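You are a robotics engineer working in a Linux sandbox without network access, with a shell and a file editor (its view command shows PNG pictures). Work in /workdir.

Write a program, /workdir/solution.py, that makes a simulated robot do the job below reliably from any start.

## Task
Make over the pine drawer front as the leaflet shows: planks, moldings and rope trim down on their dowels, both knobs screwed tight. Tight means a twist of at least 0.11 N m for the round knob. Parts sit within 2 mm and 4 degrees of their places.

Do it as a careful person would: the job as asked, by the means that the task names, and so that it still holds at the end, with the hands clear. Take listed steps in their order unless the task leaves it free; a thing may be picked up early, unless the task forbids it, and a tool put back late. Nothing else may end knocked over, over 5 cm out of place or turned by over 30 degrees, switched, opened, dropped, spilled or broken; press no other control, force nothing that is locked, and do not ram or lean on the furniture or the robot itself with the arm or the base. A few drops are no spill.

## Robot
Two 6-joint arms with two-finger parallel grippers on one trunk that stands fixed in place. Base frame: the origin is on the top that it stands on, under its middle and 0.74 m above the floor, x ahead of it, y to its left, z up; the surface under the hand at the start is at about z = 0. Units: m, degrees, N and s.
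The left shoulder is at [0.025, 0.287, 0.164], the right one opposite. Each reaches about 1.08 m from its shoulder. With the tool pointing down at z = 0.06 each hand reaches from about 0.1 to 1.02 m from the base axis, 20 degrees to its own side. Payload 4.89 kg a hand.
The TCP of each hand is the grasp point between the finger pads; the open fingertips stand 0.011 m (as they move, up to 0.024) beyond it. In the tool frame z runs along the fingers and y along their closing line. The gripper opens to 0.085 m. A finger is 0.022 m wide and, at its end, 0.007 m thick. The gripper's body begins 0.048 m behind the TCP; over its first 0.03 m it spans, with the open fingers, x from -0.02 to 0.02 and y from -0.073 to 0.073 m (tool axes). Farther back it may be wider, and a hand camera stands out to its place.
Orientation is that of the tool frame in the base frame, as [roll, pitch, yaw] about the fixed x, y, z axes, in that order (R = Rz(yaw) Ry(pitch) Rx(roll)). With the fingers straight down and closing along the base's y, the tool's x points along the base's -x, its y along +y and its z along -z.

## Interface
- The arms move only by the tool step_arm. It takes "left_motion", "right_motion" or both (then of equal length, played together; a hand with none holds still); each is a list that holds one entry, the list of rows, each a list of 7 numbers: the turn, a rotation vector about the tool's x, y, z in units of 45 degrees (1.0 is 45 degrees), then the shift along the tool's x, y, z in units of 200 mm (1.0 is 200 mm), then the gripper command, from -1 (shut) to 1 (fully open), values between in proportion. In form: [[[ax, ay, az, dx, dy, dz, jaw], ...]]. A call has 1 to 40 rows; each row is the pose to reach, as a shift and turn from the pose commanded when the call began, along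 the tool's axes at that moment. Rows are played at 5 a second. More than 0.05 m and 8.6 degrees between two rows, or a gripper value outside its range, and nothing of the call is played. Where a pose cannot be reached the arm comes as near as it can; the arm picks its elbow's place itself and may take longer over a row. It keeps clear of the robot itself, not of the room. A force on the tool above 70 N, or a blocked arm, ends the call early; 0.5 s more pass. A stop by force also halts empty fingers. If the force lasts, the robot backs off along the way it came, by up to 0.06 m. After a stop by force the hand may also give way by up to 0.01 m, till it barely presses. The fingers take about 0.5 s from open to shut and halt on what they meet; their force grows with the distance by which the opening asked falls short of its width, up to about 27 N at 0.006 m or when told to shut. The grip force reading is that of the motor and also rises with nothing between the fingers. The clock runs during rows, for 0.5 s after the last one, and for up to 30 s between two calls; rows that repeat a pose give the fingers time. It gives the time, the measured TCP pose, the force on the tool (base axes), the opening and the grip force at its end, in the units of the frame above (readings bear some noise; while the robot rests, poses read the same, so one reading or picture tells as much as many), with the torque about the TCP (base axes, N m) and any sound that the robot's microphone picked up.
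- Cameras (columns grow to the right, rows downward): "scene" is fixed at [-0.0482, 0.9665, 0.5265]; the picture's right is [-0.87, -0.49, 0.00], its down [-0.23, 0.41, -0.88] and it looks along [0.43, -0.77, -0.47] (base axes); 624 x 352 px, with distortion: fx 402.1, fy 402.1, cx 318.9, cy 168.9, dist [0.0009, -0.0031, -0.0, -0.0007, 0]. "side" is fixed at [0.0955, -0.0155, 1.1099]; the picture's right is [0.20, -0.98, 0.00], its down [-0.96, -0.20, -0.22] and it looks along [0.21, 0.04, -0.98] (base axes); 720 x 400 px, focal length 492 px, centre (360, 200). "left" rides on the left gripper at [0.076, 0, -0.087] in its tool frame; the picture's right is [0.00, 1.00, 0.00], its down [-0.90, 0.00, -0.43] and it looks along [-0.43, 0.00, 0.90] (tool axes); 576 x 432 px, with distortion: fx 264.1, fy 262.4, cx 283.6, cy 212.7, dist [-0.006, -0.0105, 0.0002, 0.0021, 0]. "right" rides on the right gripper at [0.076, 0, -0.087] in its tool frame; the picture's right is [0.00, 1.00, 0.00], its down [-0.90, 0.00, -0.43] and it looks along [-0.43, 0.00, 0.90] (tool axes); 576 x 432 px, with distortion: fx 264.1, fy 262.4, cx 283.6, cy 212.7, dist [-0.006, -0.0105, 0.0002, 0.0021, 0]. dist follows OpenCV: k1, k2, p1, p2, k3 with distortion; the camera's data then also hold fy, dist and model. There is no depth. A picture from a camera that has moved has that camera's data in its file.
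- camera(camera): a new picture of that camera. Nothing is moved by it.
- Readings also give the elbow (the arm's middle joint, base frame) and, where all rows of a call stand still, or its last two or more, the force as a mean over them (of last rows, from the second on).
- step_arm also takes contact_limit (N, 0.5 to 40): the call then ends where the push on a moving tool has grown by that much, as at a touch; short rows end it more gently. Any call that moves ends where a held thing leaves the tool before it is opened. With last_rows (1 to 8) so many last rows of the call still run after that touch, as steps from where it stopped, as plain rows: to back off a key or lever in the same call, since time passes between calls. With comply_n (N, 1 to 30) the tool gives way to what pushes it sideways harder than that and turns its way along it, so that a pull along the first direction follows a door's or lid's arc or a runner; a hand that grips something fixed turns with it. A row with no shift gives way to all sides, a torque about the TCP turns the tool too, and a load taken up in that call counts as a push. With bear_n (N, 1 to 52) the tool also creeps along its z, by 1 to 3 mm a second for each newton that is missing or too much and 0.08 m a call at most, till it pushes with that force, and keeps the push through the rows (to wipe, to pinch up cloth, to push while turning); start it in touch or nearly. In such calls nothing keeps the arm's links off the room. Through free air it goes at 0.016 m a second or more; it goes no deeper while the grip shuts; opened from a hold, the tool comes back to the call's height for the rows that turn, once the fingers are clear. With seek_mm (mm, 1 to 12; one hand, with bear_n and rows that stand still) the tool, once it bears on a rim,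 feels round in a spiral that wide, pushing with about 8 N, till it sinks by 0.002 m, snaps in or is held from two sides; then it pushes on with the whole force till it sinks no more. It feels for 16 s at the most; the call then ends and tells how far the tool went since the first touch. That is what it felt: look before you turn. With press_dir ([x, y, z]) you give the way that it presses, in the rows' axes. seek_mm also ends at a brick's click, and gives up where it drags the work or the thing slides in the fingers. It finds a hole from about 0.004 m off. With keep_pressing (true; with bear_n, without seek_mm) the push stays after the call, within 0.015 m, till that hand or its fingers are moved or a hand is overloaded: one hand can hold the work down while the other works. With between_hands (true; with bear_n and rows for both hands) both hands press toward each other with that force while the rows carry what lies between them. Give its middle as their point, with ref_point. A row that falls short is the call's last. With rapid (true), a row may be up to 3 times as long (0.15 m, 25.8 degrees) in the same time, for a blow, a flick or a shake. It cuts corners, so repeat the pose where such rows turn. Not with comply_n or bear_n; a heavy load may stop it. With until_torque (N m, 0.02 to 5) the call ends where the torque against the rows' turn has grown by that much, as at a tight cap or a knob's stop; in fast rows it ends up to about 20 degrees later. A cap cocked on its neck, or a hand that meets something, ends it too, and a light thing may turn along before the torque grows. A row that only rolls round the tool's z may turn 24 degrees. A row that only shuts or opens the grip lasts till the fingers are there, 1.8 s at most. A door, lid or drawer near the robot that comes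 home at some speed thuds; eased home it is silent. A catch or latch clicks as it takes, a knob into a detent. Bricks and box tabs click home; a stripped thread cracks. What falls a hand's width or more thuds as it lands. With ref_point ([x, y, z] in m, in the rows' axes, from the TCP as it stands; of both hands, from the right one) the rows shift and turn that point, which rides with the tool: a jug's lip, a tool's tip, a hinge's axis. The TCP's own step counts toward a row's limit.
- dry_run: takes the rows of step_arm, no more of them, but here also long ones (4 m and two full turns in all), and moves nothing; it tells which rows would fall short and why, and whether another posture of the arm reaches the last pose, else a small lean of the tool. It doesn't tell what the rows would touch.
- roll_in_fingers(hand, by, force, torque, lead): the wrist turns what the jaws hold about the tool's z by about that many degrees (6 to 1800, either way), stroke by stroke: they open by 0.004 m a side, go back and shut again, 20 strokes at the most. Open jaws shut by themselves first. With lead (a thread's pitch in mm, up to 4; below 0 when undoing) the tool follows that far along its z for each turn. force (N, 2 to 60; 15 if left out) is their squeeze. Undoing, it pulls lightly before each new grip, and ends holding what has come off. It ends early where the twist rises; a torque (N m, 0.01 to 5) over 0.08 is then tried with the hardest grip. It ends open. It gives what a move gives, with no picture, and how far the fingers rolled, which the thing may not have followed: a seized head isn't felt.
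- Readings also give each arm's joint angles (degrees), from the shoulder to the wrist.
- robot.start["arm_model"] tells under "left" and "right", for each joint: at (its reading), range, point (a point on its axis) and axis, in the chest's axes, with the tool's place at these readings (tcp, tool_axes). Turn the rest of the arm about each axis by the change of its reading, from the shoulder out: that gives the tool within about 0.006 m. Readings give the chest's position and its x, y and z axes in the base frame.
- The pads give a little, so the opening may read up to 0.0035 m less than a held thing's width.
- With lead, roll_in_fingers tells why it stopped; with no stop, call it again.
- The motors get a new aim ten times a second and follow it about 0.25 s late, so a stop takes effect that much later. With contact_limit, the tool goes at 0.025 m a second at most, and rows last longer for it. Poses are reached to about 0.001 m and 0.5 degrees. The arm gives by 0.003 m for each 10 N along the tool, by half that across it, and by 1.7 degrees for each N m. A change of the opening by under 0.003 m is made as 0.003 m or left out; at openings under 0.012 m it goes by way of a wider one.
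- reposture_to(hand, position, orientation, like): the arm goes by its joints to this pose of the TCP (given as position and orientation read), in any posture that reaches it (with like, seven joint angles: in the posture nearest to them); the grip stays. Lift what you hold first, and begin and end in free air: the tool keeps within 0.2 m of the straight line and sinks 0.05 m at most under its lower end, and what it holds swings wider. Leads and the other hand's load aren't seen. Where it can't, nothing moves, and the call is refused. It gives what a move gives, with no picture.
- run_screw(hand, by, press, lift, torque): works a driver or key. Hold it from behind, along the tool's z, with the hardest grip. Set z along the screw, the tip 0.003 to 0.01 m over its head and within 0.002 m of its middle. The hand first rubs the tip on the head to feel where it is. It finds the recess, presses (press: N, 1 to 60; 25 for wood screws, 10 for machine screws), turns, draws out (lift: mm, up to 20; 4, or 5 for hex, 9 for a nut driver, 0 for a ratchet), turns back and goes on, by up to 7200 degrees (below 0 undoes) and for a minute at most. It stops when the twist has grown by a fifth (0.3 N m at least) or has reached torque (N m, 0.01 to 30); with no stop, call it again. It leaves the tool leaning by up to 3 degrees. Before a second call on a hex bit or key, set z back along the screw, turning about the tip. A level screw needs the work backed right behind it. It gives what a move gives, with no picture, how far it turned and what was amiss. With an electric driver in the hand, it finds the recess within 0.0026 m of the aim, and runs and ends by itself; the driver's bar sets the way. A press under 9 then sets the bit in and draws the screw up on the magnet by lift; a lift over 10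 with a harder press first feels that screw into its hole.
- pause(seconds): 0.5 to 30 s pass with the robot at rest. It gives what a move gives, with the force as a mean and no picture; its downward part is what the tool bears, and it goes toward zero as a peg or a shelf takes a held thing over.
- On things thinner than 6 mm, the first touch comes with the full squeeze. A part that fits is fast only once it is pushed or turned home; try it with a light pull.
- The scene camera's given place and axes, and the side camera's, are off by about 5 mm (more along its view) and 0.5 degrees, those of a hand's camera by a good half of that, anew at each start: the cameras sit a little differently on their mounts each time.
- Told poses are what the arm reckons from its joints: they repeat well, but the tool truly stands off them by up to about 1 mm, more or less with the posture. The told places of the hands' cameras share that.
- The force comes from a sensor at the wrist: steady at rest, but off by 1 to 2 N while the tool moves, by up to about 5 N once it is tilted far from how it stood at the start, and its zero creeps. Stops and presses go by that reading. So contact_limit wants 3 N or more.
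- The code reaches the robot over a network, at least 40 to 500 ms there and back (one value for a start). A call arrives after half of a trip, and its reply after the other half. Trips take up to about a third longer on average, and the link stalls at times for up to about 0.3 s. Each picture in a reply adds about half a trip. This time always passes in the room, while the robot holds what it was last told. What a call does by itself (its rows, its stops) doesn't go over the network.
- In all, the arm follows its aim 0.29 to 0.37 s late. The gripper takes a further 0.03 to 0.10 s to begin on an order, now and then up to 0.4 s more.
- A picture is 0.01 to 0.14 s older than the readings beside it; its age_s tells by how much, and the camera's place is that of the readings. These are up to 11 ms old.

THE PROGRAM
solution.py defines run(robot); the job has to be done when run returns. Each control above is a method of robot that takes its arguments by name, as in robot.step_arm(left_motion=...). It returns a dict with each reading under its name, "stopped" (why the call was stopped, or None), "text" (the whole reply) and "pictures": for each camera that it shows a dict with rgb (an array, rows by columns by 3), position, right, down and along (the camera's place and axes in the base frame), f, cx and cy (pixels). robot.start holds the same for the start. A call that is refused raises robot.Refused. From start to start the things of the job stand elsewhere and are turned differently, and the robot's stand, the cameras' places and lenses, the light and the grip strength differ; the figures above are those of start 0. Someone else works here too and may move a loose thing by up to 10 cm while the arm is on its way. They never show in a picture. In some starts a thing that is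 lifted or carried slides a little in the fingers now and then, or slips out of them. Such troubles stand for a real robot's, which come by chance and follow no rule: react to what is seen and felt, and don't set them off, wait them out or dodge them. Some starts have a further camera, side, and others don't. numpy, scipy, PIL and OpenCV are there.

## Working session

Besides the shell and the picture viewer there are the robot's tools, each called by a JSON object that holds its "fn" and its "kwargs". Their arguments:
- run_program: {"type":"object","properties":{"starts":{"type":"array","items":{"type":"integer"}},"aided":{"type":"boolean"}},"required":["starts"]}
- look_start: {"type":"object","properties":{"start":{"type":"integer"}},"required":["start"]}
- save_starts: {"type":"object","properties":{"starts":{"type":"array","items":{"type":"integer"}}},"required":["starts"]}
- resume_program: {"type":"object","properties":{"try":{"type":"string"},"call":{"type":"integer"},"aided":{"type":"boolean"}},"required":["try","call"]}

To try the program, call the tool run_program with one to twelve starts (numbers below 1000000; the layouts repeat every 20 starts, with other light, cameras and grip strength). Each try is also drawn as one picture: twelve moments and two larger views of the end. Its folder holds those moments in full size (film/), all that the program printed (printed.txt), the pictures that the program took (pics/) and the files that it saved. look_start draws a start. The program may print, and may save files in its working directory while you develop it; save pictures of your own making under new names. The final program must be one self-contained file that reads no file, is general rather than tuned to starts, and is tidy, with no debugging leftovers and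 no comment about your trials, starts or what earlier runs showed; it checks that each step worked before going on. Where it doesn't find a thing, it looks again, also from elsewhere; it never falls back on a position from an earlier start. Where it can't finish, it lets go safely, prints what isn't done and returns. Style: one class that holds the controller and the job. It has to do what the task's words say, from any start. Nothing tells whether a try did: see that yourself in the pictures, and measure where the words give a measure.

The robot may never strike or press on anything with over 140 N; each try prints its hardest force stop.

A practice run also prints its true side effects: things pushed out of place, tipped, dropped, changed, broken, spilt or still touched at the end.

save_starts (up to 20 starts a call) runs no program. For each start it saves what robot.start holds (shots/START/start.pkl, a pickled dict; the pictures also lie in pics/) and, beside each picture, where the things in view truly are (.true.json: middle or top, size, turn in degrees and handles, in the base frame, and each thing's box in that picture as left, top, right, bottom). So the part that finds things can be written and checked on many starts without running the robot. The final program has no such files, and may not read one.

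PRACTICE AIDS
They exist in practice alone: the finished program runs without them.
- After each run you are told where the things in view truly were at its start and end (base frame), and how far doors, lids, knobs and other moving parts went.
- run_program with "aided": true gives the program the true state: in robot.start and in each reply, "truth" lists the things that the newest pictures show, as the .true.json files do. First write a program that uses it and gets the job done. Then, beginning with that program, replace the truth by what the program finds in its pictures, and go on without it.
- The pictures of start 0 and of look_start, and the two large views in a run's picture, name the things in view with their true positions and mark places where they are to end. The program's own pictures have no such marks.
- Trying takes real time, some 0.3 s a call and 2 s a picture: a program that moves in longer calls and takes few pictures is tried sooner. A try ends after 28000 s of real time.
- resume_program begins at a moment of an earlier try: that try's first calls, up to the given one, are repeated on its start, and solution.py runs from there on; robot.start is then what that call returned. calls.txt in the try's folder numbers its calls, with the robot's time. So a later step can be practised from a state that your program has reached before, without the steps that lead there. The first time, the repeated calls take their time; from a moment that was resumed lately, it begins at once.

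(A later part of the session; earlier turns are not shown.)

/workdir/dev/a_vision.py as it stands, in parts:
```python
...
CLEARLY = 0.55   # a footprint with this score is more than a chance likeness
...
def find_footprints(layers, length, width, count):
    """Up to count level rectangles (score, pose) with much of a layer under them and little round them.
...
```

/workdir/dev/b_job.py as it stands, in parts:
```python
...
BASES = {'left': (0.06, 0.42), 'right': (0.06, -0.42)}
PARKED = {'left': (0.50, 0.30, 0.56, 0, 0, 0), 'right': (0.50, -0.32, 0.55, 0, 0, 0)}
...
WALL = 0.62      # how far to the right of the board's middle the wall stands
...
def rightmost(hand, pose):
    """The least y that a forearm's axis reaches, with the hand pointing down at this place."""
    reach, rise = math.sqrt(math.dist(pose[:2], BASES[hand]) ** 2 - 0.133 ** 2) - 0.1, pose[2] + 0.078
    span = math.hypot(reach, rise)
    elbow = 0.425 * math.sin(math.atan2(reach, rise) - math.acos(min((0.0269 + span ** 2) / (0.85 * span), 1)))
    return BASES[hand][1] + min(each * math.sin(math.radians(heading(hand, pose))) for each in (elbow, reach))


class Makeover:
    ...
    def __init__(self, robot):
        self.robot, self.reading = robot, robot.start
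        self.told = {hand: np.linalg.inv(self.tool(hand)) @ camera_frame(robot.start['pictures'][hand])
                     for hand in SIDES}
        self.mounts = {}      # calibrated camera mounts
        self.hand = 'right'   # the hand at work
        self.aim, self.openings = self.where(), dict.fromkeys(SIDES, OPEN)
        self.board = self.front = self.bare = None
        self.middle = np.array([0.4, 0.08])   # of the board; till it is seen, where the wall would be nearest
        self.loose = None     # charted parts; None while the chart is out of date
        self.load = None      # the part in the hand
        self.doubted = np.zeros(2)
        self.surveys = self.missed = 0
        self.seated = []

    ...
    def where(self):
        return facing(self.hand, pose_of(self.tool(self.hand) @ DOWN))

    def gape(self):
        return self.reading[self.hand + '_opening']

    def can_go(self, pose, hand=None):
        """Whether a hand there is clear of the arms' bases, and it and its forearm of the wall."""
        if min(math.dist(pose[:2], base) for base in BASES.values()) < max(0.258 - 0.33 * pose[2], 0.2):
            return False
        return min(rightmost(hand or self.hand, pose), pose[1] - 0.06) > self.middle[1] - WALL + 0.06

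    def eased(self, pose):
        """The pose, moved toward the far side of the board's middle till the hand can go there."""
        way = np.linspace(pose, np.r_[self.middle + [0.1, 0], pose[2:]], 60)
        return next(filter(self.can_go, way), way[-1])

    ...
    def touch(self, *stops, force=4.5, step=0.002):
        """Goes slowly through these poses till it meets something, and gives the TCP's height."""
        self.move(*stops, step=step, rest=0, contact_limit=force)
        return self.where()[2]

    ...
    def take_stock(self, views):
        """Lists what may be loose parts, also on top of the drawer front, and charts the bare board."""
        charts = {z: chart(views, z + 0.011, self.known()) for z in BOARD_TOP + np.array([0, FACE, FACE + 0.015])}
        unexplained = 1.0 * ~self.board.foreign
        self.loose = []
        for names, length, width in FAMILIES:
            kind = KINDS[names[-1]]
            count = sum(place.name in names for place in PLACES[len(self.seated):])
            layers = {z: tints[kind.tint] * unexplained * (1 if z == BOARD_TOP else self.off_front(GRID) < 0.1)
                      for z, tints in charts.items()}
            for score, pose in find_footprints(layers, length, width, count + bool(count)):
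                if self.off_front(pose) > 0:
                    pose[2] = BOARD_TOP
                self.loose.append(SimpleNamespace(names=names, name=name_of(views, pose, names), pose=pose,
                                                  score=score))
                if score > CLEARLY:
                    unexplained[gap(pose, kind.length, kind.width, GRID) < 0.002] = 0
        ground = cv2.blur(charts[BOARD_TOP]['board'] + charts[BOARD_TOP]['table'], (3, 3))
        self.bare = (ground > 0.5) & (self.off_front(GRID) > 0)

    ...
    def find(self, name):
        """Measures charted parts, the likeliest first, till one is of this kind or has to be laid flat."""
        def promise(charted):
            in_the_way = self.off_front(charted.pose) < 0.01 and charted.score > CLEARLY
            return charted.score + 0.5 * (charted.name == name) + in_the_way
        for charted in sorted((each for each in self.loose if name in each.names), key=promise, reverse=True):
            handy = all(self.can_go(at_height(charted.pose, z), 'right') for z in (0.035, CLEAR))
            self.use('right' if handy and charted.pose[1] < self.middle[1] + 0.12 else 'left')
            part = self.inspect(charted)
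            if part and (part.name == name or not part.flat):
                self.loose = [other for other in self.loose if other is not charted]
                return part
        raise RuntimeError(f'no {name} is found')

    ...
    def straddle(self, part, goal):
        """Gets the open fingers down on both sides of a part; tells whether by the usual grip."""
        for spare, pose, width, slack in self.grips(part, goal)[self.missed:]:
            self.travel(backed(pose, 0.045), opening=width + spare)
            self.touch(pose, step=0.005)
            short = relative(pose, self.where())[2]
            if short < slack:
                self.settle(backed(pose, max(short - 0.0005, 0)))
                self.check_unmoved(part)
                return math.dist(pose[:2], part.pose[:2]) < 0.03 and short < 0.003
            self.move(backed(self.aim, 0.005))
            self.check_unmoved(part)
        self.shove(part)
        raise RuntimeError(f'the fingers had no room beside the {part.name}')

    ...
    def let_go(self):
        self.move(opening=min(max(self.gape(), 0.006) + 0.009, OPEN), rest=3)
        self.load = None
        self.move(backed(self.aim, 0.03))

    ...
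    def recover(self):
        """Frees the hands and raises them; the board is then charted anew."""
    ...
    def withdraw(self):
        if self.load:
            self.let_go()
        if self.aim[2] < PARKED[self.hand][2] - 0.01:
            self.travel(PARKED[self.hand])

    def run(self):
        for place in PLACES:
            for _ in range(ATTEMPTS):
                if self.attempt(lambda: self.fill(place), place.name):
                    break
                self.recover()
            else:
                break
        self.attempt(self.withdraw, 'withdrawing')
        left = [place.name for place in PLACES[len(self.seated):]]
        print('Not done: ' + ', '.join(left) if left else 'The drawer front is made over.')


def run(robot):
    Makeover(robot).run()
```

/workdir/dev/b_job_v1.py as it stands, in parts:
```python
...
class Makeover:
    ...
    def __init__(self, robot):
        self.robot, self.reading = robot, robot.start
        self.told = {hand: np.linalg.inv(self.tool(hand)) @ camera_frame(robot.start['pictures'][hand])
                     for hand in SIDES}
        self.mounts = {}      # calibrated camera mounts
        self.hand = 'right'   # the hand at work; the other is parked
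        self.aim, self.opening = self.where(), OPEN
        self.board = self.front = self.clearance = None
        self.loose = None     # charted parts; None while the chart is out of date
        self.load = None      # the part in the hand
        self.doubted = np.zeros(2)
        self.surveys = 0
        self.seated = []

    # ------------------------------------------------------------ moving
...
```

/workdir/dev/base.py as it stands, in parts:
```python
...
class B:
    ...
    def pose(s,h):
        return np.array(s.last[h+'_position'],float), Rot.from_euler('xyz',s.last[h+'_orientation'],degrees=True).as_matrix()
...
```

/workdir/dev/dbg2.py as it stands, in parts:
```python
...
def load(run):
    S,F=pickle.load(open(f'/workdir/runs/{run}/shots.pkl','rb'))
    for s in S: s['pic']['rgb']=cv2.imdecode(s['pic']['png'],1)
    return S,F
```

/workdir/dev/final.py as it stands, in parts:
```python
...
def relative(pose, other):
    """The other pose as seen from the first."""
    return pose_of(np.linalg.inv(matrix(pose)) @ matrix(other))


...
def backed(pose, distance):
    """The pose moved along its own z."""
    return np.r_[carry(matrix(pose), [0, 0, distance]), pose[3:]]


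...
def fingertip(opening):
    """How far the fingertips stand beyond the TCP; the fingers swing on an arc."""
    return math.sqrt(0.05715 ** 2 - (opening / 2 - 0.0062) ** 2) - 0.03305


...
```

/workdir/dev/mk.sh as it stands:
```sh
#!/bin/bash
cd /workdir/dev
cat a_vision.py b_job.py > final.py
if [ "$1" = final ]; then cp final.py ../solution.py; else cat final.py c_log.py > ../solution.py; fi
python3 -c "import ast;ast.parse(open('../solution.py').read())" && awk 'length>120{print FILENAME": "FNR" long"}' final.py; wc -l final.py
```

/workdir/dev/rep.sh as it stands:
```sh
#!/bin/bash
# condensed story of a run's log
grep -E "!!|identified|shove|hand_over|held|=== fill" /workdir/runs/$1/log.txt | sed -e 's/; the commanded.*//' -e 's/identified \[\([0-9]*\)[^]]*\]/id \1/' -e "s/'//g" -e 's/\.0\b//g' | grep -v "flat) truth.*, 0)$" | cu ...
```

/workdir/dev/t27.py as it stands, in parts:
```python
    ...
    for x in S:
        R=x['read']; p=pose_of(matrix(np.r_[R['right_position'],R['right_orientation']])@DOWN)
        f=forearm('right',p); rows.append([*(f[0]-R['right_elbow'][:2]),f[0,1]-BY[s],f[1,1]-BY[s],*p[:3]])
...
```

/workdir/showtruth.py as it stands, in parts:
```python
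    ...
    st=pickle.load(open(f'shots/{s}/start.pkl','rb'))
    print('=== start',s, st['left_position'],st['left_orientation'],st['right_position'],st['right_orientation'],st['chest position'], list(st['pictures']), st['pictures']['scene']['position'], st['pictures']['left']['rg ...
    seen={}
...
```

{"fn": "run_program", "kwargs": {"starts": [12,13,18], "aided": true}}

```text
start 12: the program ran to its end; ended at 1750 s after 846 calls; force stops 0; side effects: none; picture: runs/023_start12/film.png
truly, at the start (base frame, m): pine drawer front middle [0.266, 0.069, 0.028], turned -89.0 degrees; long molding middle [0.397, 0.071, 0.018], turned -89.0 degrees; long molding middle [0.45, 0.071, 0.018], turned 91.0 degrees; short molding middle [0.264, -0.151, 0.018], turned -179.0 degrees; short molding middle [0.265, -0.206, 0.018], turned 1.0 degrees; drilled plank middle [0.315, 0.365, 0.015], turned 1.0 degrees; dark plank middle [0.316, 0.298, 0.015], turned 1.0 degrees; dark plank middle [0.314, 0.432, 0.015], turned 1.0 degrees; rope trim middle [0.336, -0.275, 0.017], turned 1.0 degrees; round knob middle [0.399, -0.149, 0.026], turned -89.0 degrees; round knob middle [0.413, -0.218, 0.026], turned 51.0 degrees; drawer front leaflet middle [0.632, 0.076, 0.133], turned -90.0 degrees; drawer front work board middle [0.331, 0.07, 0.005], turned -89.0 degrees
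truly, at the end (base frame, m): pine drawer front middle [0.264, 0.067, 0.028], turned -90.0 degrees; long molding middle [0.208, 0.067, 0.036], turned -90.0 degrees; long molding middle [0.336, 0.068, 0.036], turned 90.0 degrees; short molding middle [0.271, 0.227, 0.036], turned -179.0 degrees; short molding middle [0.273, -0.092, 0.036], turned 0.0 degrees; drilled plank middle [0.272, 0.067, 0.033], turned -90.0 degrees; dark plank middle [0.307, 0.068, 0.033], turned -90.0 degrees; dark plank middle [0.237, 0.067, 0.033], turned -90.0 degrees; rope trim middle [0.188, 0.067, 0.035], turned 90.0 degrees; round knob middle [0.271, 0.152, 0.056], turned -98.0 degrees; round knob middle [0.272, -0.018, 0.056], turned 92.0 degrees
short molding: test drop: the held thing left the tool
short molding: the short molding lay askew and is laid flat first
rope trim: test drop: the held thing left the tool
rope trim: the rope trim lay askew and is laid flat first
knob: test drop: the held thing left the tool
knob: the knob lay askew and is laid flat first
knob: test drop: the held thing left the tool
The drawer front is made over.

start 13: the program ran to its end; ended at 2019 s after 967 calls; force stops 0; side effects: none; picture: runs/023_start13/film.png
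truly, at the start (base frame, m): pine drawer front middle [0.254, 0.02, 0.028], turned -90.0 degrees; long molding middle [0.384, 0.02, 0.018], turned -90.0 degrees; long molding middle [0.438, 0.021, 0.018], turned 90.0 degrees; short molding middle [0.249, -0.2, 0.018], turned -180.0 degrees; short molding middle [0.249, -0.255, 0.018], turned 0.0 degrees; drilled plank middle [0.306, 0.315, 0.015], turned 0.0 degrees; dark plank middle [0.306, 0.248, 0.015], turned 0.0 degrees; dark plank middle [0.306, 0.382, 0.015], turned 0.0 degrees; rope trim middle [0.319, -0.325, 0.017], turned 0.0 degrees; round knob middle [0.384, -0.2, 0.026], turned -90.0 degrees; round knob middle [0.384, -0.262, 0.026], turned -90.0 degrees; drawer front leaflet middle [0.632, -0.068, 0.133], turned -90.0 degrees; drawer front work board middle [0.319, 0.02, 0.005], turned -90.0 degrees
truly, at the end (base frame, m): pine drawer front middle [0.25, 0.018, 0.028], turned -90.0 degrees; long molding middle [0.194, 0.018, 0.036], turned -90.0 degrees; long molding middle [0.323, 0.017, 0.036], turned 90.0 degrees; short molding middle [0.259, 0.177, 0.036], turned 180.0 degrees; short molding middle [0.258, -0.142, 0.036], turned 0.0 degrees; drilled plank middle [0.259, 0.017, 0.033], turned -90.0 degrees; dark plank middle [0.294, 0.017, 0.033], turned -90.0 degrees; dark plank middle [0.224, 0.018, 0.033], turned -90.0 degrees; rope trim middle [0.175, 0.018, 0.035], turned 90.0 degrees; round knob middle [0.259, 0.102, 0.056], turned -27.0 degrees; round knob middle [0.258, -0.068, 0.056], turned 171.0 degrees
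short molding: test drop: the held thing left the tool
handing over: the part is not between the fingers
short molding: the short molding was not handed over
short molding: the short molding lay askew and is laid flat first
rope trim: test drop: the held thing left the tool
rope trim: the rope trim lay askew and is laid flat first
knob: test drop: the held thing left the tool
knob: the knob lay askew and is laid flat first
knob: the knob lay askew and is laid flat first
knob: test drop: the held thing left the tool
The drawer front is made over.

start 18: the program ran to its end; ended at 1124 s after 596 calls; force stops 1, the hardest at 86 N; side effects: none; picture: runs/023_start18/film.png
truly, at the start (base frame, m): pine drawer front middle [0.296, -0.025, 0.028], turned -90.0 degrees; long molding middle [0.427, -0.024, 0.018], turned -90.0 degrees; long molding middle [0.48, -0.024, 0.018], turned 90.0 degrees; short molding middle [0.293, -0.245, 0.018], turned -180.0 degrees; short molding middle [0.293, -0.301, 0.018], turned 0.0 degrees; drilled plank middle [0.347, 0.27, 0.015], turned 0.0 degrees; dark plank middle [0.347, 0.203, 0.015], turned 0.0 degrees; dark plank middle [0.346, 0.337, 0.015], turned 0.0 degrees; rope trim middle [0.364, -0.37, 0.017], turned 0.0 degrees; round knob middle [0.428, -0.244, 0.026], turned -90.0 degrees; round knob middle [0.428, -0.306, 0.026], turned -90.0 degrees; drawer front leaflet middle [0.673, -0.008, 0.133], turned -93.0 degrees; drawer front work board middle [0.361, -0.025, 0.005], turned -90.0 degrees
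truly, at the end (base frame, m): pine drawer front middle [0.296, -0.025, 0.028], turned -90.0 degrees; long molding middle [0.369, -0.025, 0.036], turned 91.0 degrees; long molding middle [0.24, -0.026, 0.036], turned -90.0 degrees; short molding middle [0.303, 0.134, 0.036], turned -179.0 degrees; short molding middle [0.422, -0.131, 0.018], turned 90.0 degrees; drilled plank middle [0.305, -0.025, 0.033], turned -89.0 degrees; dark plank middle [0.269, -0.026, 0.033], turned -90.0 degrees; dark plank middle [0.339, -0.025, 0.033], turned -89.0 degrees; rope trim middle [0.364, -0.37, 0.017], turned 0.0 degrees; round knob middle [0.428, -0.244, 0.026], turned -90.0 degrees; round knob middle [0.428, -0.306, 0.026], turned -90.0 degrees
dark plank: stopped in row 10 (left hand): the force on the tool passed its limit at 86 N (the readings are from after the stop) (hand on the other arm); the commanded pose is now the measured one
short molding: test drop: the held thing left the tool
short molding: the short molding lay askew and is laid flat first
short molding: no short molding is found
short molding: no short molding is found
short molding: no short molding is found
short molding: no short molding is found
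short molding: no short molding is found
short molding: no short molding is found
short molding: no short molding is found
short molding: no short molding is found
short molding: no short molding is found
short molding: no short molding is found
short molding: no short molding is found
Not done: short molding, rope trim, knob, knob
```

```bash
cd /workdir/dev; grep -n -B22 -A6 "other arm" ../runs/023_start18/log.txt | cut -c1-230; echo; grep -n -A28 "lay_aside" ../runs/023_start18/log.txt | tail -45 | cut -c1-230
```

```text
1-[0] === fill dark plank call 0 shot 0
2-[0] > survey call 0
3:[5]   !! survey stopped in row 10 (left hand): the force on the tool passed its limit at 86 N (the readings are from after the stop) (hand on the other arm); the commanded pose is now the measured one
4-[5] > recover call 3
5-[12] === fill dark plank call 5 shot 1
6-[12] > survey call 5
7-[38] > calibrate  call 22
8-[45]   fit [9] chg [1.4, 1.2, 0.3, -0.3, 0.2, 0.6] doubt [0.3, 0.1, 0.3] share 1.00 ends 1.00 pins 0 bias 0.13
9-[45]   fit [9] chg [-1.5, -1.2, -0.1, 0.4, -0.2, 0.7] doubt [0.1, 0.1, 0.1] share 1.00 ends 1.00 pins 12 bias -0.10

201:[643] > lay_aside call 372
202-[650]   touch above end 18.2 stopped [422.1, -145.6, 43.3, 0.0, 0.0, 90.1] off [0.1, 0.6] [-0.4, -0.3, -0.1] 0.0216
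203-[650] > let_go call 375
204-[657] === fill short molding call 378 shot 104
205-[657] > survey call 378
206-[683]   fit [104, 105, 106, 107, 108, 109, 110, 111] chg [-2.1, -1.6, 0.0, 0.0, 0.0, -0.8] doubt [0.1, 0.0, 0.0] share 1.00 ends 0.98 pins 16 bias -0.45
207-[683]   stock rope trim [364.0, -370.0, 9.0, 0.0, 0.0, 0.0] 0.74
208-[683]   stock rope trim [426.0, -220.0, 9.0, 0.0, 0.0, 92.3] 0.56
209-[683]   stock knob [452.0, -238.0, 9.0, 0.0, 0.0, 0.0] 0.29
210-[683] > find short molding call 395
211-[683]   !! find no short molding is found
212-[683] > recover call 395
213-[698] === fill short molding call 396 shot 112
214-[698] > survey call 396
215-[727]   fit [112, 113, 114, 115, 116, 117, 118, 119, 120, 121] chg [-0.2, -1.9, 0.0, 0.0, 0.0, 0.7] doubt [0.1, 0.1, 0.0] share 0.99 ends 0.96 pins 21 bias -0.57
216-[727]   stock rope trim [362.0, -370.0, 9.0, 0.0, 0.0, 0.0] 0.74
217-[727]   stock long molding [424.0, -220.0, 9.0, 0.0, 0.0, 90.8] 0.56
218-[727] > find short molding call 417
219-[727]   !! find no short molding is found
220-[727] > recover call 417
221-[743] === fill short molding call 418 shot 122
222-[743] > survey call 418
223-[769]   fit [122, 123, 124, 125, 126, 127, 128, 129] chg [-2.3, -1.7, 0.0, 0.0, 0.0, -0.9] doubt [0.1, 0.0, 0.0] share 1.00 ends 0.99 pins 16 bias -0.41
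224-[769]   stock rope trim [362.0, -370.0, 9.0, 0.0, 0.0, 0.0] 0.74
225-[769]   stock rope trim [426.0, -222.0, 9.0, 0.0, 0.0, 92.3] 0.56
226-[769]   stock knob [452.0, -238.0, 9.0, 0.0, 0.0, 0.0] 0.30
227-[769] > find short molding call 435
228-[769]   !! find no short molding is found
229-[769] > recover call 435
```

```bash
cd /workdir/dev && ./rep.sh 023_start12 | tail -32; echo; ./rep.sh 023_start13 | tail -40; grep -c "out of reach" ../runs/023_start1[238]/log.txt
```

```text
[396]   held [-0.2, 0, -33.6, -0, -0, 180] 0.0216
[433] === fill short molding call 262 shot 69
[455]   held [0.2, 0, -33.4, -0, -0, 0] 0.0216
[464]   !! set_bar test drop: the held thing left the tool
[471] === fill short molding call 286 shot 77
[540]   held [-0, 0, -32.6, -0, 0, 180] 0.0216
[577] === fill short molding call 349 shot 97
[590]   id 97 (short molding, [331.4, 54.4, 53.8, 0.9, 0, 117.3], ASKEW) truth (short molding, [0.331, 0.054, 0.053], 117, 0)
[606]   held [-0.5, 0, -25.9, 0, -0, 0] 0.0216
[624] === fill short molding call 377 shot 103
[693]   held [0, 0, -33.2, -0, 0, 0] 0.0216
[732] === fill rope trim call 439 shot 121
[761]   held [0.2, 0, -28.1, 0, -0, -0] 0.0137
[769]   !! set_bar test drop: the held thing left the tool
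[776] === fill rope trim call 467 shot 129
[835]   id 139 (rope trim, [310.2, -1.8, 46.1, 1, -1.2, -88.9], ASKEW) truth (rope trim, [0.31, -0.002, 0.05], 91, 1)
[861]   held [0.4, 0, -28.8, 0, -0, -180] 0.0137
[878] === fill rope trim call 517 shot 145
[948]   held [0, 0, -27.7, -0, 0, 0] 0.0137
[985] === fill knob call 579 shot 163
[1014]   held [-0, 0, -42.8, 0, -0, 0] 0.036
[1022]   !! set_knob test drop: the held thing left the tool
[1030] === fill knob call 606 shot 170
[1088]   id 180 (knob, [310, 187.7, 55.5, -0.9, -2, -37.8], ASKEW) truth (round knob, [0.309, 0.189, 0.056], -122, 0)
[1105]   held [0.5, 0, -42.6, 0, -1, 0] 0.0355
[1122] === fill knob call 656 shot 186
[1190]   held [0.3, 0, -42.6, 0, -0, 0] 0.036
[1413] === fill knob call 735 shot 203
[1440]   held [-0.1, 0, -43.3, 0, -0, 0] 0.036
[1445]   !! set_knob test drop: the held thing left the tool
[1451] === fill knob call 762 shot 210
[1523]   held [-0.3, 0, -43, 0, -0, 0] 0.036

[478]   !! set_bar test drop: the held thing left the tool
[484] === fill short molding call 298 shot 77
[556]   held [0.1, 0, -32.4, -0, -0, 180] 0.0215
[594] === fill short molding call 364 shot 97
[607]   id 97 (short molding, [336.1, -240.3, 41, 94.5, -9, 35.5], ASKEW) truth (short molding, [0.322, -0.25, 0.038], 36, 90)
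[624]   held [0.3, 8.5, -14.2, 90, -0, 0] 0.0166
[627] > hand_over call 386
[646]   !! take_over the part is not between the fingers
[655]   !! hand_over the short molding was not handed over
[671] === fill short molding call 402 shot 103
[726]   id 111 (short molding, [376.4, -6.5, 20.4, 89.4, 0.2, 89.5], ASKEW) truth (short molding, [0.376, -0.007, 0.02], 89, 90)
[743]   held [0.5, 8.5, -14.1, 90, -0, 0] 0.0166
[746] > hand_over call 442
[762]   held [48.9, 0, -29.2, 0, -0, 180] 0.0215
[790] === fill short molding call 458 shot 117
[861]   held [0.1, 0, -33, 0, -0, 0] 0.0215
[899] === fill rope trim call 520 shot 137
[932]   held [0.4, 0, -27.7, -0, 0, 0] 0.0137
[939]   !! set_bar test drop: the held thing left the tool
[946] === fill rope trim call 549 shot 145
[1002]   id 153 (rope trim, [285.9, -166.3, 55.7, -3.2, -0.2, 72.3], ASKEW) truth (short molding, [0.262, -0.139, 0.036], 0, 0)
[1027]   held [-0.2, 0, -25.8, -0, 0, 0] 0.0137
[1046] === fill rope trim call 595 shot 159
[1118]   held [0.4, 0, -28.7, -0, -0, 0] 0.0137
[1155] === fill knob call 660 shot 179
[1183]   held [-0.2, 0, -43.2, 0, 0, 0] 0.0355
[1189]   !! set_knob test drop: the held thing left the tool
[1196] === fill knob call 687 shot 186
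[1251]   id 194 (knob, [245.9, -10.4, 55.6, -0.1, -178.9, 47.5], ASKEW) truth (round knob, [0.246, -0.011, 0.056], -98, 180)
[1268]   held [12.8, 0, 3.1, 0, -149.4, 0] 0.0359
[1289] === fill knob call 733 shot 200
[1347]   id 210 (knob, [313.4, -230.4, 25.7, 0.1, 73.1, -79.5], ASKEW) truth (round knob, [0.314, -0.231, 0.025], 14, 73)
[1365]   held [17.8, 0, -36.1, 0, -43.1, 0] 0.0355
[1385] === fill knob call 781 shot 216
[1455]   held [0.3, 0, -43.3, 0, -0, 0] 0.0359
[1674] === fill knob call 856 shot 233
[1703]   held [0.5, 0, -42.6, 0, -0, 0] 0.0359
[1709]   !! set_knob test drop: the held thing left the tool
[1715] === fill knob call 883 shot 240
[1789]   held [-0.2, 0, -43.2, 0, -0, 0] 0.0355
../runs/023_start12/log.txt:0
../runs/023_start13/log.txt:0
../runs/023_start18/log.txt:0
```

```bash
cd /workdir/dev && python3 - <<'E'
import pickle
for s in range(20):
    d=pickle.load(open(f'/workdir/shots/{s}/start.pkl','rb'))
    print(s,d['left_position'],d['right_position'],d['left_orientation'],d['right_orientation'])
a=open('a_vision.py').read(); b=open('b_job.py').read()
def sub(s,old,new):
    assert s.count(old)==1,(s.count(old),old); return s.replace(old,new)
b=sub(b,"""            for score, pose in find_footprints(layers, length, width, count + bool(count)):
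""","""            for rank, (score, pose) in enumerate(find_footprints(layers, length, width, count + bool(count))):
""")
b=sub(b,"""                if score > CLEARLY:
                    unexplained""","""                if score > CLEARLY and rank < count and self.lost % 3 < 2:   # small parts in a row may look like one
                    unexplained""")
b=sub(b,"""                self.loose = [other for other in self.loose if other is not charted]
                return part
""","""                self.loose, self.lost = [other for other in self.loose if other is not charted], 0
                return part
        self.lost += 1
""")
b=sub(b,"        self.surveys = self.missed = 0\n","        self.surveys = 0\n        self.missed = self.lost = 0   # grips, and searches, that have failed in a row\n")
b=sub(b,"""    def run(self):
""","""    def run(self):
        self.recover()
""")
b=sub(b,"if self.aim[2] < PARKED[self.hand][2] - 0.01:","if math.dist(self.aim[:3], PARKED[self.hand][:3]) > 0.02:")
open('b_job.py','w').write(b)
E
./mk.sh; grep -n "def recover" -A16 b_job.py
```

```text
0 [0.5394, 0.1545, 0.3138] [0.5392, -0.2923, 0.3216] [180.0, 0.0, -179.9] [-180.0, 0.0, 180.0]
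1 [0.5355, 0.1652, 0.339] [0.5199, -0.213, 0.3475] [180.0, 0.0, 180.0] [180.0, 0.1, -180.0]
2 [0.6154, 0.1527, 0.2931] [0.5163, -0.2212, 0.3323] [180.0, 0.0, 180.0] [180.0, 0.0, -180.0]
3 [0.5565, 0.0697, 0.2845] [0.4328, -0.3568, 0.3472] [-180.0, 0.0, -180.0] [179.9, 0.0, -180.0]
4 [0.5515, 0.1036, 0.3177] [0.5087, -0.4133, 0.2538] [-180.0, 0.0, -179.9] [-180.0, 0.1, -179.9]
5 [0.6752, 0.2723, 0.2693] [0.4811, -0.2888, 0.3216] [-180.0, 0.0, 180.0] [180.0, 0.1, 180.0]
6 [0.5444, 0.1359, 0.2493] [0.5923, -0.2349, 0.2713] [-180.0, 0.0, 180.0] [180.0, 0.1, 180.0]
7 [0.538, 0.1581, 0.3342] [0.6284, -0.3003, 0.3027] [-180.0, 0.0, -179.9] [180.0, 0.0, -180.0]
8 [0.6108, 0.1726, 0.3011] [0.5125, -0.2289, 0.312] [179.9, 0.0, -179.8] [179.9, 0.0, 179.8]
9 [0.537, 0.1618, 0.3369] [0.5927, -0.3087, 0.2565] [-180.0, 0.1, -180.0] [180.0, 0.0, -179.9]
10 [0.5256, 0.1954, 0.2711] [0.4916, -0.2707, 0.3314] [180.0, 0.0, 179.9] [-180.0, 0.0, 179.9]
11 [0.6594, 0.2089, 0.2705] [0.5966, -0.2564, 0.3306] [-180.0, 0.0, -180.0] [-179.9, -0.1, -180.0]
12 [0.5403, 0.1523, 0.3082] [0.555, -0.2475, 0.2662] [180.0, 0.1, 180.0] [180.0, 0.0, -180.0]
13 [0.6409, 0.0921, 0.27] [0.5519, -0.3372, 0.2624] [180.0, 0.0, -179.9] [-179.9, -0.1, -179.7]
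14 [0.5423, 0.144, 0.32] [0.5061, -0.2418, 0.3134] [-180.0, 0.0, -180.0] [-180.0, 0.0, 180.0]
15 [0.5291, 0.1871, 0.3349] [0.5074, -0.2396, 0.3136] [180.0, 0.0, 180.0] [180.0, 0.0, 180.0]
16 [0.5575, 0.0634, 0.339] [0.605, -0.393, 0.2808] [-180.0, 0.0, -180.0] [-180.0, 0.0, -180.0]
17 [0.5069, 0.241, 0.331] [0.5079, -0.2379, 0.2967] [180.0, 0.0, -180.0] [180.0, 0.0, -180.0]
18 [0.4741, 0.0154, 0.2708] [0.6103, -0.494, 0.2703] [-179.9, 0.0, -180.0] [-180.0, 0.0, -180.0]
19 [0.6459, 0.2845, 0.2538] [0.5543, -0.236, 0.3525] [-180.0, 0.0, -180.0] [180.0, 0.0, 179.9]
1326 final.py
622:    def recover(self):
623-        """Frees the hands and raises them; the board is then charted anew."""
624-        self.loose = None
625-        if self.load and self.gape() > 0.007 and 'left the tool' not in (self.reading['stopped'] or ''):
626-            self.attempt(self.lay_aside, 'laying aside')
627-        for _ in SIDES:
628-            self.attempt(self.withdraw, 'withdrawing')
629-            self.change_hands()
630-
631-    def withdraw(self):
632-        if self.load:
633-            self.let_go()
634-        if math.dist(self.aim[:3], PARKED[self.hand][:3]) > 0.02:
635-            self.travel(PARKED[self.hand])
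636-
637-    def run(self):
638-        self.recover()
```

{"fn": "run_program", "kwargs": {"starts": [40,42,58,54,55,59], "aided": true}}

```text
start 40: the program ran to its end; ended at 1319 s after 548 calls; force stops 1, the hardest at 70 N; side effects: none; picture: runs/024_start40/film.png
truly, at the start (base frame, m): pine drawer front middle [0.298, 0.073, 0.028], turned -89.0 degrees; long molding middle [0.429, 0.075, 0.018], turned -89.0 degrees; long molding middle [0.483, 0.077, 0.018], turned 91.0 degrees; short molding middle [0.298, -0.147, 0.018], turned -179.0 degrees; short molding middle [0.299, -0.203, 0.018], turned 1.0 degrees; drilled plank middle [0.345, 0.369, 0.015], turned 1.0 degrees; dark plank middle [0.346, 0.302, 0.015], turned 1.0 degrees; dark plank middle [0.356, 0.532, 0.014], turned 13.0 degrees; rope trim middle [0.371, -0.271, 0.017], turned 1.0 degrees; round knob middle [0.433, -0.145, 0.026], turned -89.0 degrees; round knob middle [0.435, -0.206, 0.026], turned -89.0 degrees; drawer front leaflet middle [0.678, 0.113, 0.133], turned -89.0 degrees; drawer front work board middle [0.363, 0.074, 0.005], turned -89.0 degrees
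truly, at the end (base frame, m): pine drawer front middle [0.296, 0.071, 0.028], turned -89.0 degrees; long molding middle [0.24, 0.071, 0.036], turned -90.0 degrees; long molding middle [0.369, 0.072, 0.036], turned 91.0 degrees; short molding middle [0.306, -0.088, 0.036], turned 1.0 degrees; short molding middle [0.303, 0.23, 0.036], turned -179.0 degrees; drilled plank middle [0.305, 0.071, 0.033], turned -89.0 degrees; dark plank middle [0.339, 0.072, 0.033], turned -89.0 degrees; dark plank middle [0.269, 0.071, 0.033], turned -89.0 degrees; rope trim middle [0.221, 0.071, 0.035], turned 91.0 degrees; round knob middle [0.303, 0.156, 0.056], turned -5.0 degrees; round knob middle [0.305, -0.014, 0.056], turned -62.0 degrees
dark plank: stopped in row 1 (left hand): the force on the tool passed its limit at 70 N (the readings are from after the stop); the commanded pose is now the measured one
The drawer front is made over.

start 42: the program ran to its end; ended at 1306 s after 533 calls; force stops 0; side effects: none; picture: runs/024_start42/film.png
truly, at the start (base frame, m): pine drawer front middle [0.307, 0.055, 0.028], turned 87.0 degrees; long molding middle [0.454, 0.1, 0.018], turned -86.0 degrees; long molding middle [0.506, 0.076, 0.018], turned 90.0 degrees; short molding middle [0.317, -0.144, 0.018], turned -180.0 degrees; short molding middle [0.317, -0.199, 0.018], turned 0.0 degrees; drilled plank middle [0.375, 0.371, 0.015], turned 0.0 degrees; dark plank middle [0.375, 0.304, 0.015], turned 0.0 degrees; dark plank middle [0.375, 0.438, 0.015], turned 0.0 degrees; rope trim middle [0.387, -0.269, 0.017], turned 0.0 degrees; round knob middle [0.452, -0.144, 0.026], turned -90.0 degrees; round knob middle [0.452, -0.206, 0.026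], turned -90.0 degrees; drawer front leaflet middle [0.682, 0.076, 0.133], turned -90.0 degrees; drawer front work board middle [0.387, 0.076, 0.005], turned -90.0 degrees
truly, at the end (base frame, m): pine drawer front middle [0.305, 0.053, 0.028], turned 87.0 degrees; long molding middle [0.232, 0.057, 0.036], turned -93.0 degrees; long molding middle [0.36, 0.05, 0.036], turned 87.0 degrees; short molding middle [0.304, 0.212, 0.036], turned 177.0 degrees; short molding middle [0.289, -0.105, 0.036], turned -2.0 degrees; drilled plank middle [0.297, 0.053, 0.033], turned -93.0 degrees; dark plank middle [0.262, 0.055, 0.033], turned -93.0 degrees; dark plank middle [0.331, 0.052, 0.033], turned -93.0 degrees; rope trim middle [0.38, 0.049, 0.035], turned 87.0 degrees; round knob middle [0.292, -0.031, 0.056], turned -94.0 degrees; round knob middle [0.301, 0.138, 0.056], turned -82.0 degrees
drilled plank: the drilled plank has moved
The drawer front is made over.

start 58: the program ran to its end; ended at 1604 s after 694 calls; force stops 0; side effects: none; picture: runs/024_start58/film.png
truly, at the start (base frame, m): pine drawer front middle [0.296, -0.025, 0.028], turned -90.0 degrees; long molding middle [0.427, -0.024, 0.018], turned -90.0 degrees; long molding middle [0.48, -0.024, 0.018], turned 90.0 degrees; short molding middle [0.293, -0.245, 0.018], turned -180.0 degrees; short molding middle [0.294, -0.301, 0.018], turned 0.0 degrees; drilled plank middle [0.347, 0.27, 0.015], turned 0.0 degrees; dark plank middle [0.347, 0.203, 0.015], turned 0.0 degrees; dark plank middle [0.346, 0.337, 0.015], turned 0.0 degrees; rope trim middle [0.364, -0.37, 0.017], turned 0.0 degrees; round knob middle [0.428, -0.244, 0.026], turned -90.0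 degrees; round knob middle [0.429, -0.306, 0.026], turned -90.0 degrees; drawer front leaflet middle [0.673, -0.008, 0.133], turned -93.0 degrees; drawer front work board middle [0.361, -0.025, 0.005], turned -90.0 degrees
truly, at the end (base frame, m): pine drawer front middle [0.293, -0.027, 0.028], turned -90.0 degrees; long molding middle [0.365, -0.026, 0.036], turned 90.0 degrees; long molding middle [0.238, -0.027, 0.036], turned -90.0 degrees; short molding middle [0.302, -0.186, 0.036], turned 0.0 degrees; short molding middle [0.301, 0.133, 0.036], turned -180.0 degrees; drilled plank middle [0.302, -0.027, 0.033], turned -90.0 degrees; dark plank middle [0.266, -0.027, 0.033], turned -90.0 degrees; dark plank middle [0.337, -0.026, 0.033], turned -90.0 degrees; rope trim middle [0.218, -0.027, 0.035], turned 90.0 degrees; round knob middle [0.301, 0.058, 0.056], turned -117.0 degrees; round knob middle [0.302, -0.112, 0.056], turned -98.0 degrees
dark plank: stopped in row 4 (left hand): the held thing left the tool; the commanded pose is now the measured one
dark plank: stopped in row 4 (left hand): the held thing left the tool; the commanded pose is now the measured one
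dark plank: the dark plank lay askew and is laid flat first
dark plank: stopped in row 4 (left hand): the held thing left the tool; the commanded pose is now the measured one
The drawer front is made over.

start 54: the program ran to its end; ended at 1202 s after 524 calls; force stops 0; side effects: none; picture: runs/024_start54/film.png
truly, at the start (base frame, m): pine drawer front middle [0.298, 0.076, 0.028], turned -90.0 degrees; long molding middle [0.429, 0.075, 0.018], turned -90.0 degrees; long molding middle [0.482, 0.075, 0.018], turned 90.0 degrees; short molding middle [0.292, -0.144, 0.018], turned 180.0 degrees; short molding middle [0.292, -0.199, 0.018], turned 0.0 degrees; drilled plank middle [0.353, 0.371, 0.015], turned 0.0 degrees; dark plank middle [0.352, 0.304, 0.015], turned 0.0 degrees; dark plank middle [0.353, 0.438, 0.015], turned 0.0 degrees; rope trim middle [0.361, -0.269, 0.017], turned 0.0 degrees; round knob middle [0.427, -0.145, 0.026], turned -90.0 degrees; round knob middle [0.418, -0.224, 0.026], turned 90.0 degrees; drawer front leaflet middle [0.667, 0.046, 0.133], turned -86.0 degrees; drawer front work board middle [0.363, 0.076, 0.005], turned -90.0 degrees
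truly, at the end (base frame, m): pine drawer front middle [0.296, 0.075, 0.028], turned -91.0 degrees; long molding middle [0.369, 0.074, 0.036], turned 90.0 degrees; long molding middle [0.24, 0.075, 0.036], turned -91.0 degrees; short molding middle [0.303, -0.084, 0.036], turned -1.0 degrees; short molding middle [0.306, 0.234, 0.036], turned 179.0 degrees; drilled plank middle [0.304, 0.075, 0.033], turned -91.0 degrees; dark plank middle [0.339, 0.074, 0.033], turned -91.0 degrees; dark plank middle [0.269, 0.076, 0.033], turned -91.0 degrees; rope trim middle [0.221, 0.076, 0.035], turned 90.0 degrees; round knob middle [0.305, 0.16, 0.056], turned 8.0 degrees; round knob middle [0.303, -0.01, 0.056], turned 17.0 degrees
The drawer front is made over.

start 55: the program ran to its end; ended at 1188 s after 500 calls; force stops 0; side effects: none; picture: runs/024_start55/film.png
truly, at the start (base frame, m): pine drawer front middle [0.315, 0.073, 0.028], turned -91.0 degrees; long molding middle [0.446, 0.07, 0.018], turned -91.0 degrees; long molding middle [0.499, 0.069, 0.018], turned 89.0 degrees; short molding middle [0.306, -0.147, 0.018], turned 179.0 degrees; short molding middle [0.287, -0.198, 0.018], turned -170.0 degrees; drilled plank middle [0.373, 0.367, 0.015], turned -1.0 degrees; dark plank middle [0.372, 0.3, 0.015], turned -1.0 degrees; dark plank middle [0.374, 0.434, 0.015], turned -1.0 degrees; rope trim middle [0.374, -0.273, 0.017], turned -1.0 degrees; round knob middle [0.441, -0.15, 0.026], turned -91.0 degrees; round knob middle [0.44, -0.212, 0.026], turned -91.0 degrees; drawer front leaflet middle [0.682, 0.076, 0.133], turned -90.0 degrees; drawer front work board middle [0.38, 0.071, 0.005], turned -91.0 degrees
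truly, at the end (base frame, m): pine drawer front middle [0.312, 0.07, 0.028], turned -91.0 degrees; long molding middle [0.384, 0.068, 0.036], turned 89.0 degrees; long molding middle [0.256, 0.072, 0.036], turned -91.0 degrees; short molding middle [0.324, 0.229, 0.036], turned 179.0 degrees; short molding middle [0.316, -0.089, 0.036], turned -2.0 degrees; drilled plank middle [0.32, 0.07, 0.033], turned -92.0 degrees; dark plank middle [0.355, 0.069, 0.033], turned -92.0 degrees; dark plank middle [0.285, 0.071, 0.033], turned -92.0 degrees; rope trim middle [0.237, 0.073, 0.035], turned 89.0 degrees; round knob middle [0.322, 0.155, 0.056], turned -158.0 degrees; round knob middle [0.318, -0.015, 0.056], turned -83.0 degrees
The drawer front is made over.

start 59: the program ran to its end; ended at 1341 s after 576 calls; force stops 0; side effects: none; picture: runs/024_start59/film.png
truly, at the start (base frame, m): pine drawer front middle [0.306, 0.071, 0.028], turned -88.0 degrees; long molding middle [0.437, 0.075, 0.018], turned -88.0 degrees; long molding middle [0.49, 0.076, 0.018], turned 92.0 degrees; short molding middle [0.307, -0.149, 0.018], turned -178.0 degrees; short molding middle [0.309, -0.204, 0.018], turned 2.0 degrees; drilled plank middle [0.351, 0.367, 0.015], turned 2.0 degrees; dark plank middle [0.353, 0.3, 0.015], turned 2.0 degrees; dark plank middle [0.349, 0.434, 0.015], turned 2.0 degrees; rope trim middle [0.381, -0.272, 0.017], turned 2.0 degrees; round knob middle [0.442, -0.145, 0.026], turned -88.0 degrees; round knob middle [0.444, -0.207, 0.026], turned -88.0 degrees; drawer front leaflet middle [0.678, 0.163, 0.133], turned -88.0 degrees; drawer front work board middle [0.371, 0.073, 0.005], turned -88.0 degrees
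truly, at the end (base frame, m): pine drawer front middle [0.304, 0.071, 0.028], turned -89.0 degrees; long molding middle [0.376, 0.072, 0.036], turned 91.0 degrees; long molding middle [0.248, 0.069, 0.036], turned -89.0 degrees; short molding middle [0.309, 0.23, 0.036], turned -179.0 degrees; short molding middle [0.316, -0.088, 0.036], turned 1.0 degrees; drilled plank middle [0.312, 0.071, 0.033], turned -89.0 degrees; dark plank middle [0.347, 0.072, 0.033], turned -89.0 degrees; dark plank middle [0.277, 0.07, 0.033], turned -89.0 degrees; rope trim middle [0.229, 0.069, 0.035], turned 91.0 degrees; round knob middle [0.31, 0.156, 0.056], turned -94.0 degrees; round knob middle [0.314, -0.014, 0.056], turned -68.0 degrees
dark plank: stopped in row 5 (left hand): the held thing left the tool; the commanded pose is now the measured one
The drawer front is made over.
```

```bash
cd /workdir/dev; grep -n -B16 -A24 "passed its limit" ../runs/024_start40/log.txt | cut -c1-230; grep -c "out of reach" ../runs/024_*/log.txt
```

```text
54-[142]   fit [27] chg [-0.3, 0.0, 0.0, 0.0, 0.0, -0.0] doubt [0.0, 0.1, 0.0] share 1.00 ends 0.00 pins 7 bias -0.21
55-[155]   touch above end 1.9 stopped [342.1, 74.1, 54.1, -0.0, 0.2, -88.5] off [0.1, 0.3] [0.5, -0.8, 0.4] 0.0341
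56-[155] > let_go call 75
57-[158] > press_home dark plank call 77
58-[165]   touch above end 7.0 stopped [339.9, 189.1, 62.8, 0.1, 0.1, -88.6] off [0.5, 0.2] [-0.2, -0.2, 0.9] 0.0
59-[172]   touch above end 7.1 stopped [343.5, -41.3, 62.9, -0.1, -0.2, -89.0] off [-1.0, -0.2] [0.1, -0.4, 1.2] 0.0
60-[176]   fit [28] chg [0.2, 0.0, 0.0, 0.0, 0.0, -0.0] doubt [0.0, 0.1, 0.0] share 1.00 ends 0.00 pins 10 bias -0.13
61-[176] === fill dark plank call 85 shot 29
62-[176] > find dark plank call 85
63-[193]   search 17962 [356.6, 532.5, 12.7, -2.4, 2.3, 13.4]
64-[193]   fit [29, 30, 31, 32, 33, 34] chg [-0.5, 0.5, 1.5, -7.3, -0.3, -0.1] doubt [0.0, 0.0, 0.1] share 0.97 ends 1.00 pins 0 bias 0.55
65-[193]   fit [29, 30, 31, 32, 33, 34] chg [-0.5, 0.5, 1.5, -9.7, -0.3, -0.1] doubt [0.0, 0.0, 0.1] share 0.97 ends 1.00 pins 0 bias 0.55
66-[193]   identified [29, 30, 31, 32, 33, 34] ('dark plank', [356.0, 532.8, 14.2, -9.7, 2.0, 13.3], 'ASKEW') truth ('dark plank', [0.356, 0.533, 0.014], 13.0, 9)
67-[193] > pick dark plank  call 97
68-[203]   touch above end 0.6 free [356.6, 533.2, 30.8, 0.2, 1.9, 13.2] off [0.0, 0.3] [1.1, -0.5, 1.3] 0.048
69-[210] > check_unmoved dark plank call 104
70:[211]   !! pick stopped in row 1 (left hand): the force on the tool passed its limit at 70 N (the readings are from after the stop); the commanded pose is now the measured one
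71-[211] > recover call 105
72-[216] === fill dark plank call 106 shot 35
73-[216] > survey call 106
74-[216]   text 107 heard: thud
75-[248]   fit [35, 36, 37, 38, 39, 40, 41, 42, 43, 44] chg [-0.5, 0.4, 0.0, 0.0, 0.0, -0.0] doubt [0.0, 0.0, 0.0] share 1.00 ends 1.00 pins 57 bias -0.14
76-[248]   stock drilled plank [344.0, 368.0, 9.0, 0.0, 0.0, 1.7] 0.88
77-[248]   stock dark plank [394.0, 290.0, 9.0, 0.0, 0.0, 8.5] 0.76
78-[248]   stock dark plank [400.0, 344.0, 9.0, 0.0, 0.0, 159.3] 0.32
79-[248]   stock long molding [484.0, 78.0, 9.0, 0.0, 0.0, 90.8] 0.88
80-[248]   stock long molding [430.0, 74.0, 9.0, 0.0, 0.0, 90.8] 0.87
81-[248]   stock rope trim [370.0, -270.0, 9.0, 0.0, 0.0, 1.5] 0.69
82-[248]   stock long molding [468.0, 80.0, 9.0, 0.0, 0.0, 90.8] 0.51
83-[248]   stock short molding [302.0, -202.0, 9.0, 0.0, 0.0, 0.0] 0.85
84-[248]   stock short molding [296.0, -148.0, 9.0, 0.0, 0.0, 0.0] 0.84
85-[248]   stock short molding [434.0, -176.0, 9.0, 0.0, 0.0, 90.6] 0.46
86-[248]   stock knob [434.0, -144.0, 9.0, 0.0, 0.0, 0.0] 0.88
87-[248]   stock knob [434.0, -206.0, 9.0, 0.0, 0.0, 0.0] 0.82
88-[248]   stock knob [458.0, 36.0, 9.0, 0.0, 0.0, 0.0] 0.34
89-[248] > find dark plank call 127
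90-[280]   fit [45, 46, 47, 48, 49, 50] chg [0.8, 0.6, 0.0, 0.0, 0.0, -1.0] doubt [0.2, 0.0, 0.0] share 0.72 ends 0.00 pins 0 bias 0.46
91-[280]   search 17166 [449.1, 297.8, 14.1, 0.2, 0.0, 7.7]
92-[280]   fit [45, 46, 47, 48, 49, 50] chg [-2.1, 0.1, 1.2, -1.1, 0.1, -0.2] doubt [0.1, 0.0, 0.1] share 0.98 ends 1.00 pins 0 bias 0.66
93-[280]   fit [45, 46, 47, 48, 49, 50] chg [-2.1, 0.1, 1.2, -0.9, 0.1, -0.2] doubt [0.1, 0.0, 0.1] share 0.98 ends 1.00 pins 0 bias 0.66
94-[280]   fit [45, 46, 47, 48, 49, 50] chg [0.1, 0.1, 0.0, 0.0, 0.0, -0.0] doubt [0.1, 0.0, 0.0] share 0.98 ends 0.99 pins 0 bias 0.57
../runs/024_start40/log.txt:0
../runs/024_start42/log.txt:1
../runs/024_start54/log.txt:0
../runs/024_start55/log.txt:0
../runs/024_start58/log.txt:0
../runs/024_start59/log.txt:1
```

```bash
cd /workdir/dev && grep -B4 -A2 "out of reach" ../runs/024_start{42,59}/log.txt | cut -d/ -f3- | cut -c1-250; python3 - <<'E'
b=open('b_job.py').read()
def sub(s,old,new):
    assert s.count(old)==1,(s.count(old),old); return s.replace(old,new)
b=sub(b,"""            self.touch(pose, step=0.005)
            short = relative(pose, self.where())[2]
""","""            probe = backed(pose, fingertip(width + spare) - fingertip(width))   # as deep as the shut fingers go
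            self.touch(probe, step=0.005)
            short = relative(probe, self.where())[2]
""")
b=sub(b,"""        if self.load:
            self.let_go()
        if math""","""        if self.load or self.gape() > self.openings[self.hand] + 0.0015:
            self.let_go()
        if math""")
open('b_job.py','w').write(b)
E
./mk.sh; sed -n '/def hand_over/,/def turn_upright/p' b_job.py; grep -h "heard" ../runs/02[34]_*/log.txt | cut -d' ' -f4- | sed 's/^[ a-z]*[0-9]* //' | sort | uniq -c
```

```text
024_start42/log.txt-[479]   touch above end 6.8 stopped [239.8, 158.8, 67.6, -0.1, -0.2, 87.1] off [-0.4, 0.3] [0.6, -0.9, 1.0] 0.0
024_start42/log.txt-[483]   fit [75] chg [-0.1, 0.1, 0.0, 0.0, 0.0, -0.0] doubt [0.1, 0.1, 0.0] share 1.00 ends 0.00 pins 8 bias -0.03
024_start42/log.txt-[483] === fill long molding call 248 shot 76
024_start42/log.txt-[483] > find long molding call 248
024_start42/log.txt:[497]   text 259 right hand out of reach, approached as far as the arm can: row 4 (row 4: joint 3 at its end (1 is at the shoulder); short by 0.024 m and 0.0 degrees)
024_start42/log.txt-[500]   fit [76, 77, 78, 79, 80, 81] chg [-2.0, -0.2, 0.0, 0.0, 0.0, 0.7] doubt [0.1, 0.0, 0.0] share 1.00 ends 0.99 pins 0 bias -0.34
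024_start42/log.txt-[500]   fit [76, 77, 78, 79, 80, 81] chg [-9.0, 0.3, 0.0, 0.0, 0.0, 0.8] doubt [0.3, 0.0, 0.0] share 0.74 ends 0.16 pins 0 bias -0.33
--
024_start59/log.txt-[504]   touch above end 7.5 stopped [376.0, 174.0, 68.3, 0.4, 0.1, 91.3] off [1.0, 0.4] [0.3, -0.2, 1.9] 0.0
024_start59/log.txt-[508]   fit [75] chg [-0.0, 0.3, 0.0, 0.0, 0.0, -0.0] doubt [0.0, 0.1, 0.0] share 1.00 ends 0.00 pins 6 bias -0.59
024_start59/log.txt-[508] === fill long molding call 271 shot 76
024_start59/log.txt-[508] > find long molding call 271
024_start59/log.txt:[522]   text 282 right hand out of reach, approached as far as the arm can: row 4 (row 4: joint 3 at its end (1 is at the shoulder); short by 0.006 m and 0.0 degrees)
024_start59/log.txt-[524]   fit [76, 77, 78, 79, 80, 81] chg [-1.1, 1.5, 0.0, 0.0, 0.0, 0.8] doubt [0.1, 0.0, 0.0] share 0.99 ends 0.98 pins 0 bias -0.36
024_start59/log.txt-[524]   fit [76, 77, 78, 79, 80, 81] chg [-5.6, -1.4, 0.0, 0.0, 0.0, 0.8] doubt [0.3, 0.0, 0.0] share 0.75 ends 0.17 pins 0 bias -0.25
1327 final.py
    def hand_over(self):
        """Passes the bar to the other hand, which takes it by its other two faces: a quarter turn toward upright."""
        part, side = self.load, SIDES[self.hand]
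        corners = self.load_corners(np.zeros(6))
        width, height = np.ptp(corners, axis=0)[1:]
        meeting = np.r_[self.middle, CLEAR, 0, 0, 25 * side]
        giving = backed(shifted(meeting, roll=-45 * side), -corners[:, 2].min() - height / 2)
        taking = backed(shifted(meeting, -0.05, roll=45 * side),
                        fingertip(height) + max(0.005 - width / 2, width / 2 - 0.014))

        def uprightness(pose):
            return round(matrix(relative(taking, compose(pose, part.held)))[2, 2])
        giving = facing(self.hand, max(giving, end_for_end(giving), key=uprightness))
        self.bring(level(giving))
        self.move(giving)
        bar = compose(self.where(), part.held)
        self.change_hands()
        taken = self.attempt(lambda: self.take_over(taking, height), 'handing over')
        if taken:
            self.note_grasp(part, bar)
            self.change_hands()
        try:
            self.move(opening=self.gape() + 0.016 if taken else OPEN, rest=3)
            self.move(backed(self.aim, 0.1))
            self.travel(PARKED[self.hand])
        finally:
            self.change_hands()
        self.move(level(self.aim), rest=2)
        if not taken:
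            raise RuntimeError(f'the {part.name} was not handed over')

    def take_over(self, pose, width):
        self.move(backed(pose, 0.08), opening=width + 0.02)
        if self.move(pose, step=0.005, contact_limit=5):
            raise RuntimeError('a finger met the part')
        self.move(opening=0, rest=4)
        if abs(self.gape() - width) > 0.004:
            raise RuntimeError('the part is not between the fingers')

    def turn_upright(self):
      1 heard: thud
```

```bash
cd /workdir/dev && python3 - <<'E'
b=open('b_job.py').read()
def sub(s,old,new):
    assert s.count(old)==1,(s.count(old),old); return s.replace(old,new)
b=sub(b,b[b.index("    def can_go"):b.index("    def eased")],'''    def can_go(self, pose, hand=None):
        """Whether a hand reaches this place clear of the arms' bases, and with its forearm clear of the wall."""
        hand = hand or self.hand
        return (min(math.dist(pose[:2], base) for base in BASES.values()) > max(0.258 - 0.33 * pose[2], 0.2)
                and math.dist(pose[:2], BASES[hand]) < 0.92 - 0.3 * pose[2]
                and min(rightmost(hand, pose), pose[1] - 0.06) > self.middle[1] - WALL + 0.056)

''')
open('b_job.py','w').write(b)
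E
./mk.sh; echo "DROP.update({k: 0.6 for k in range(0,10)})" >> ../solution.py
```

```text
1328 final.py
```

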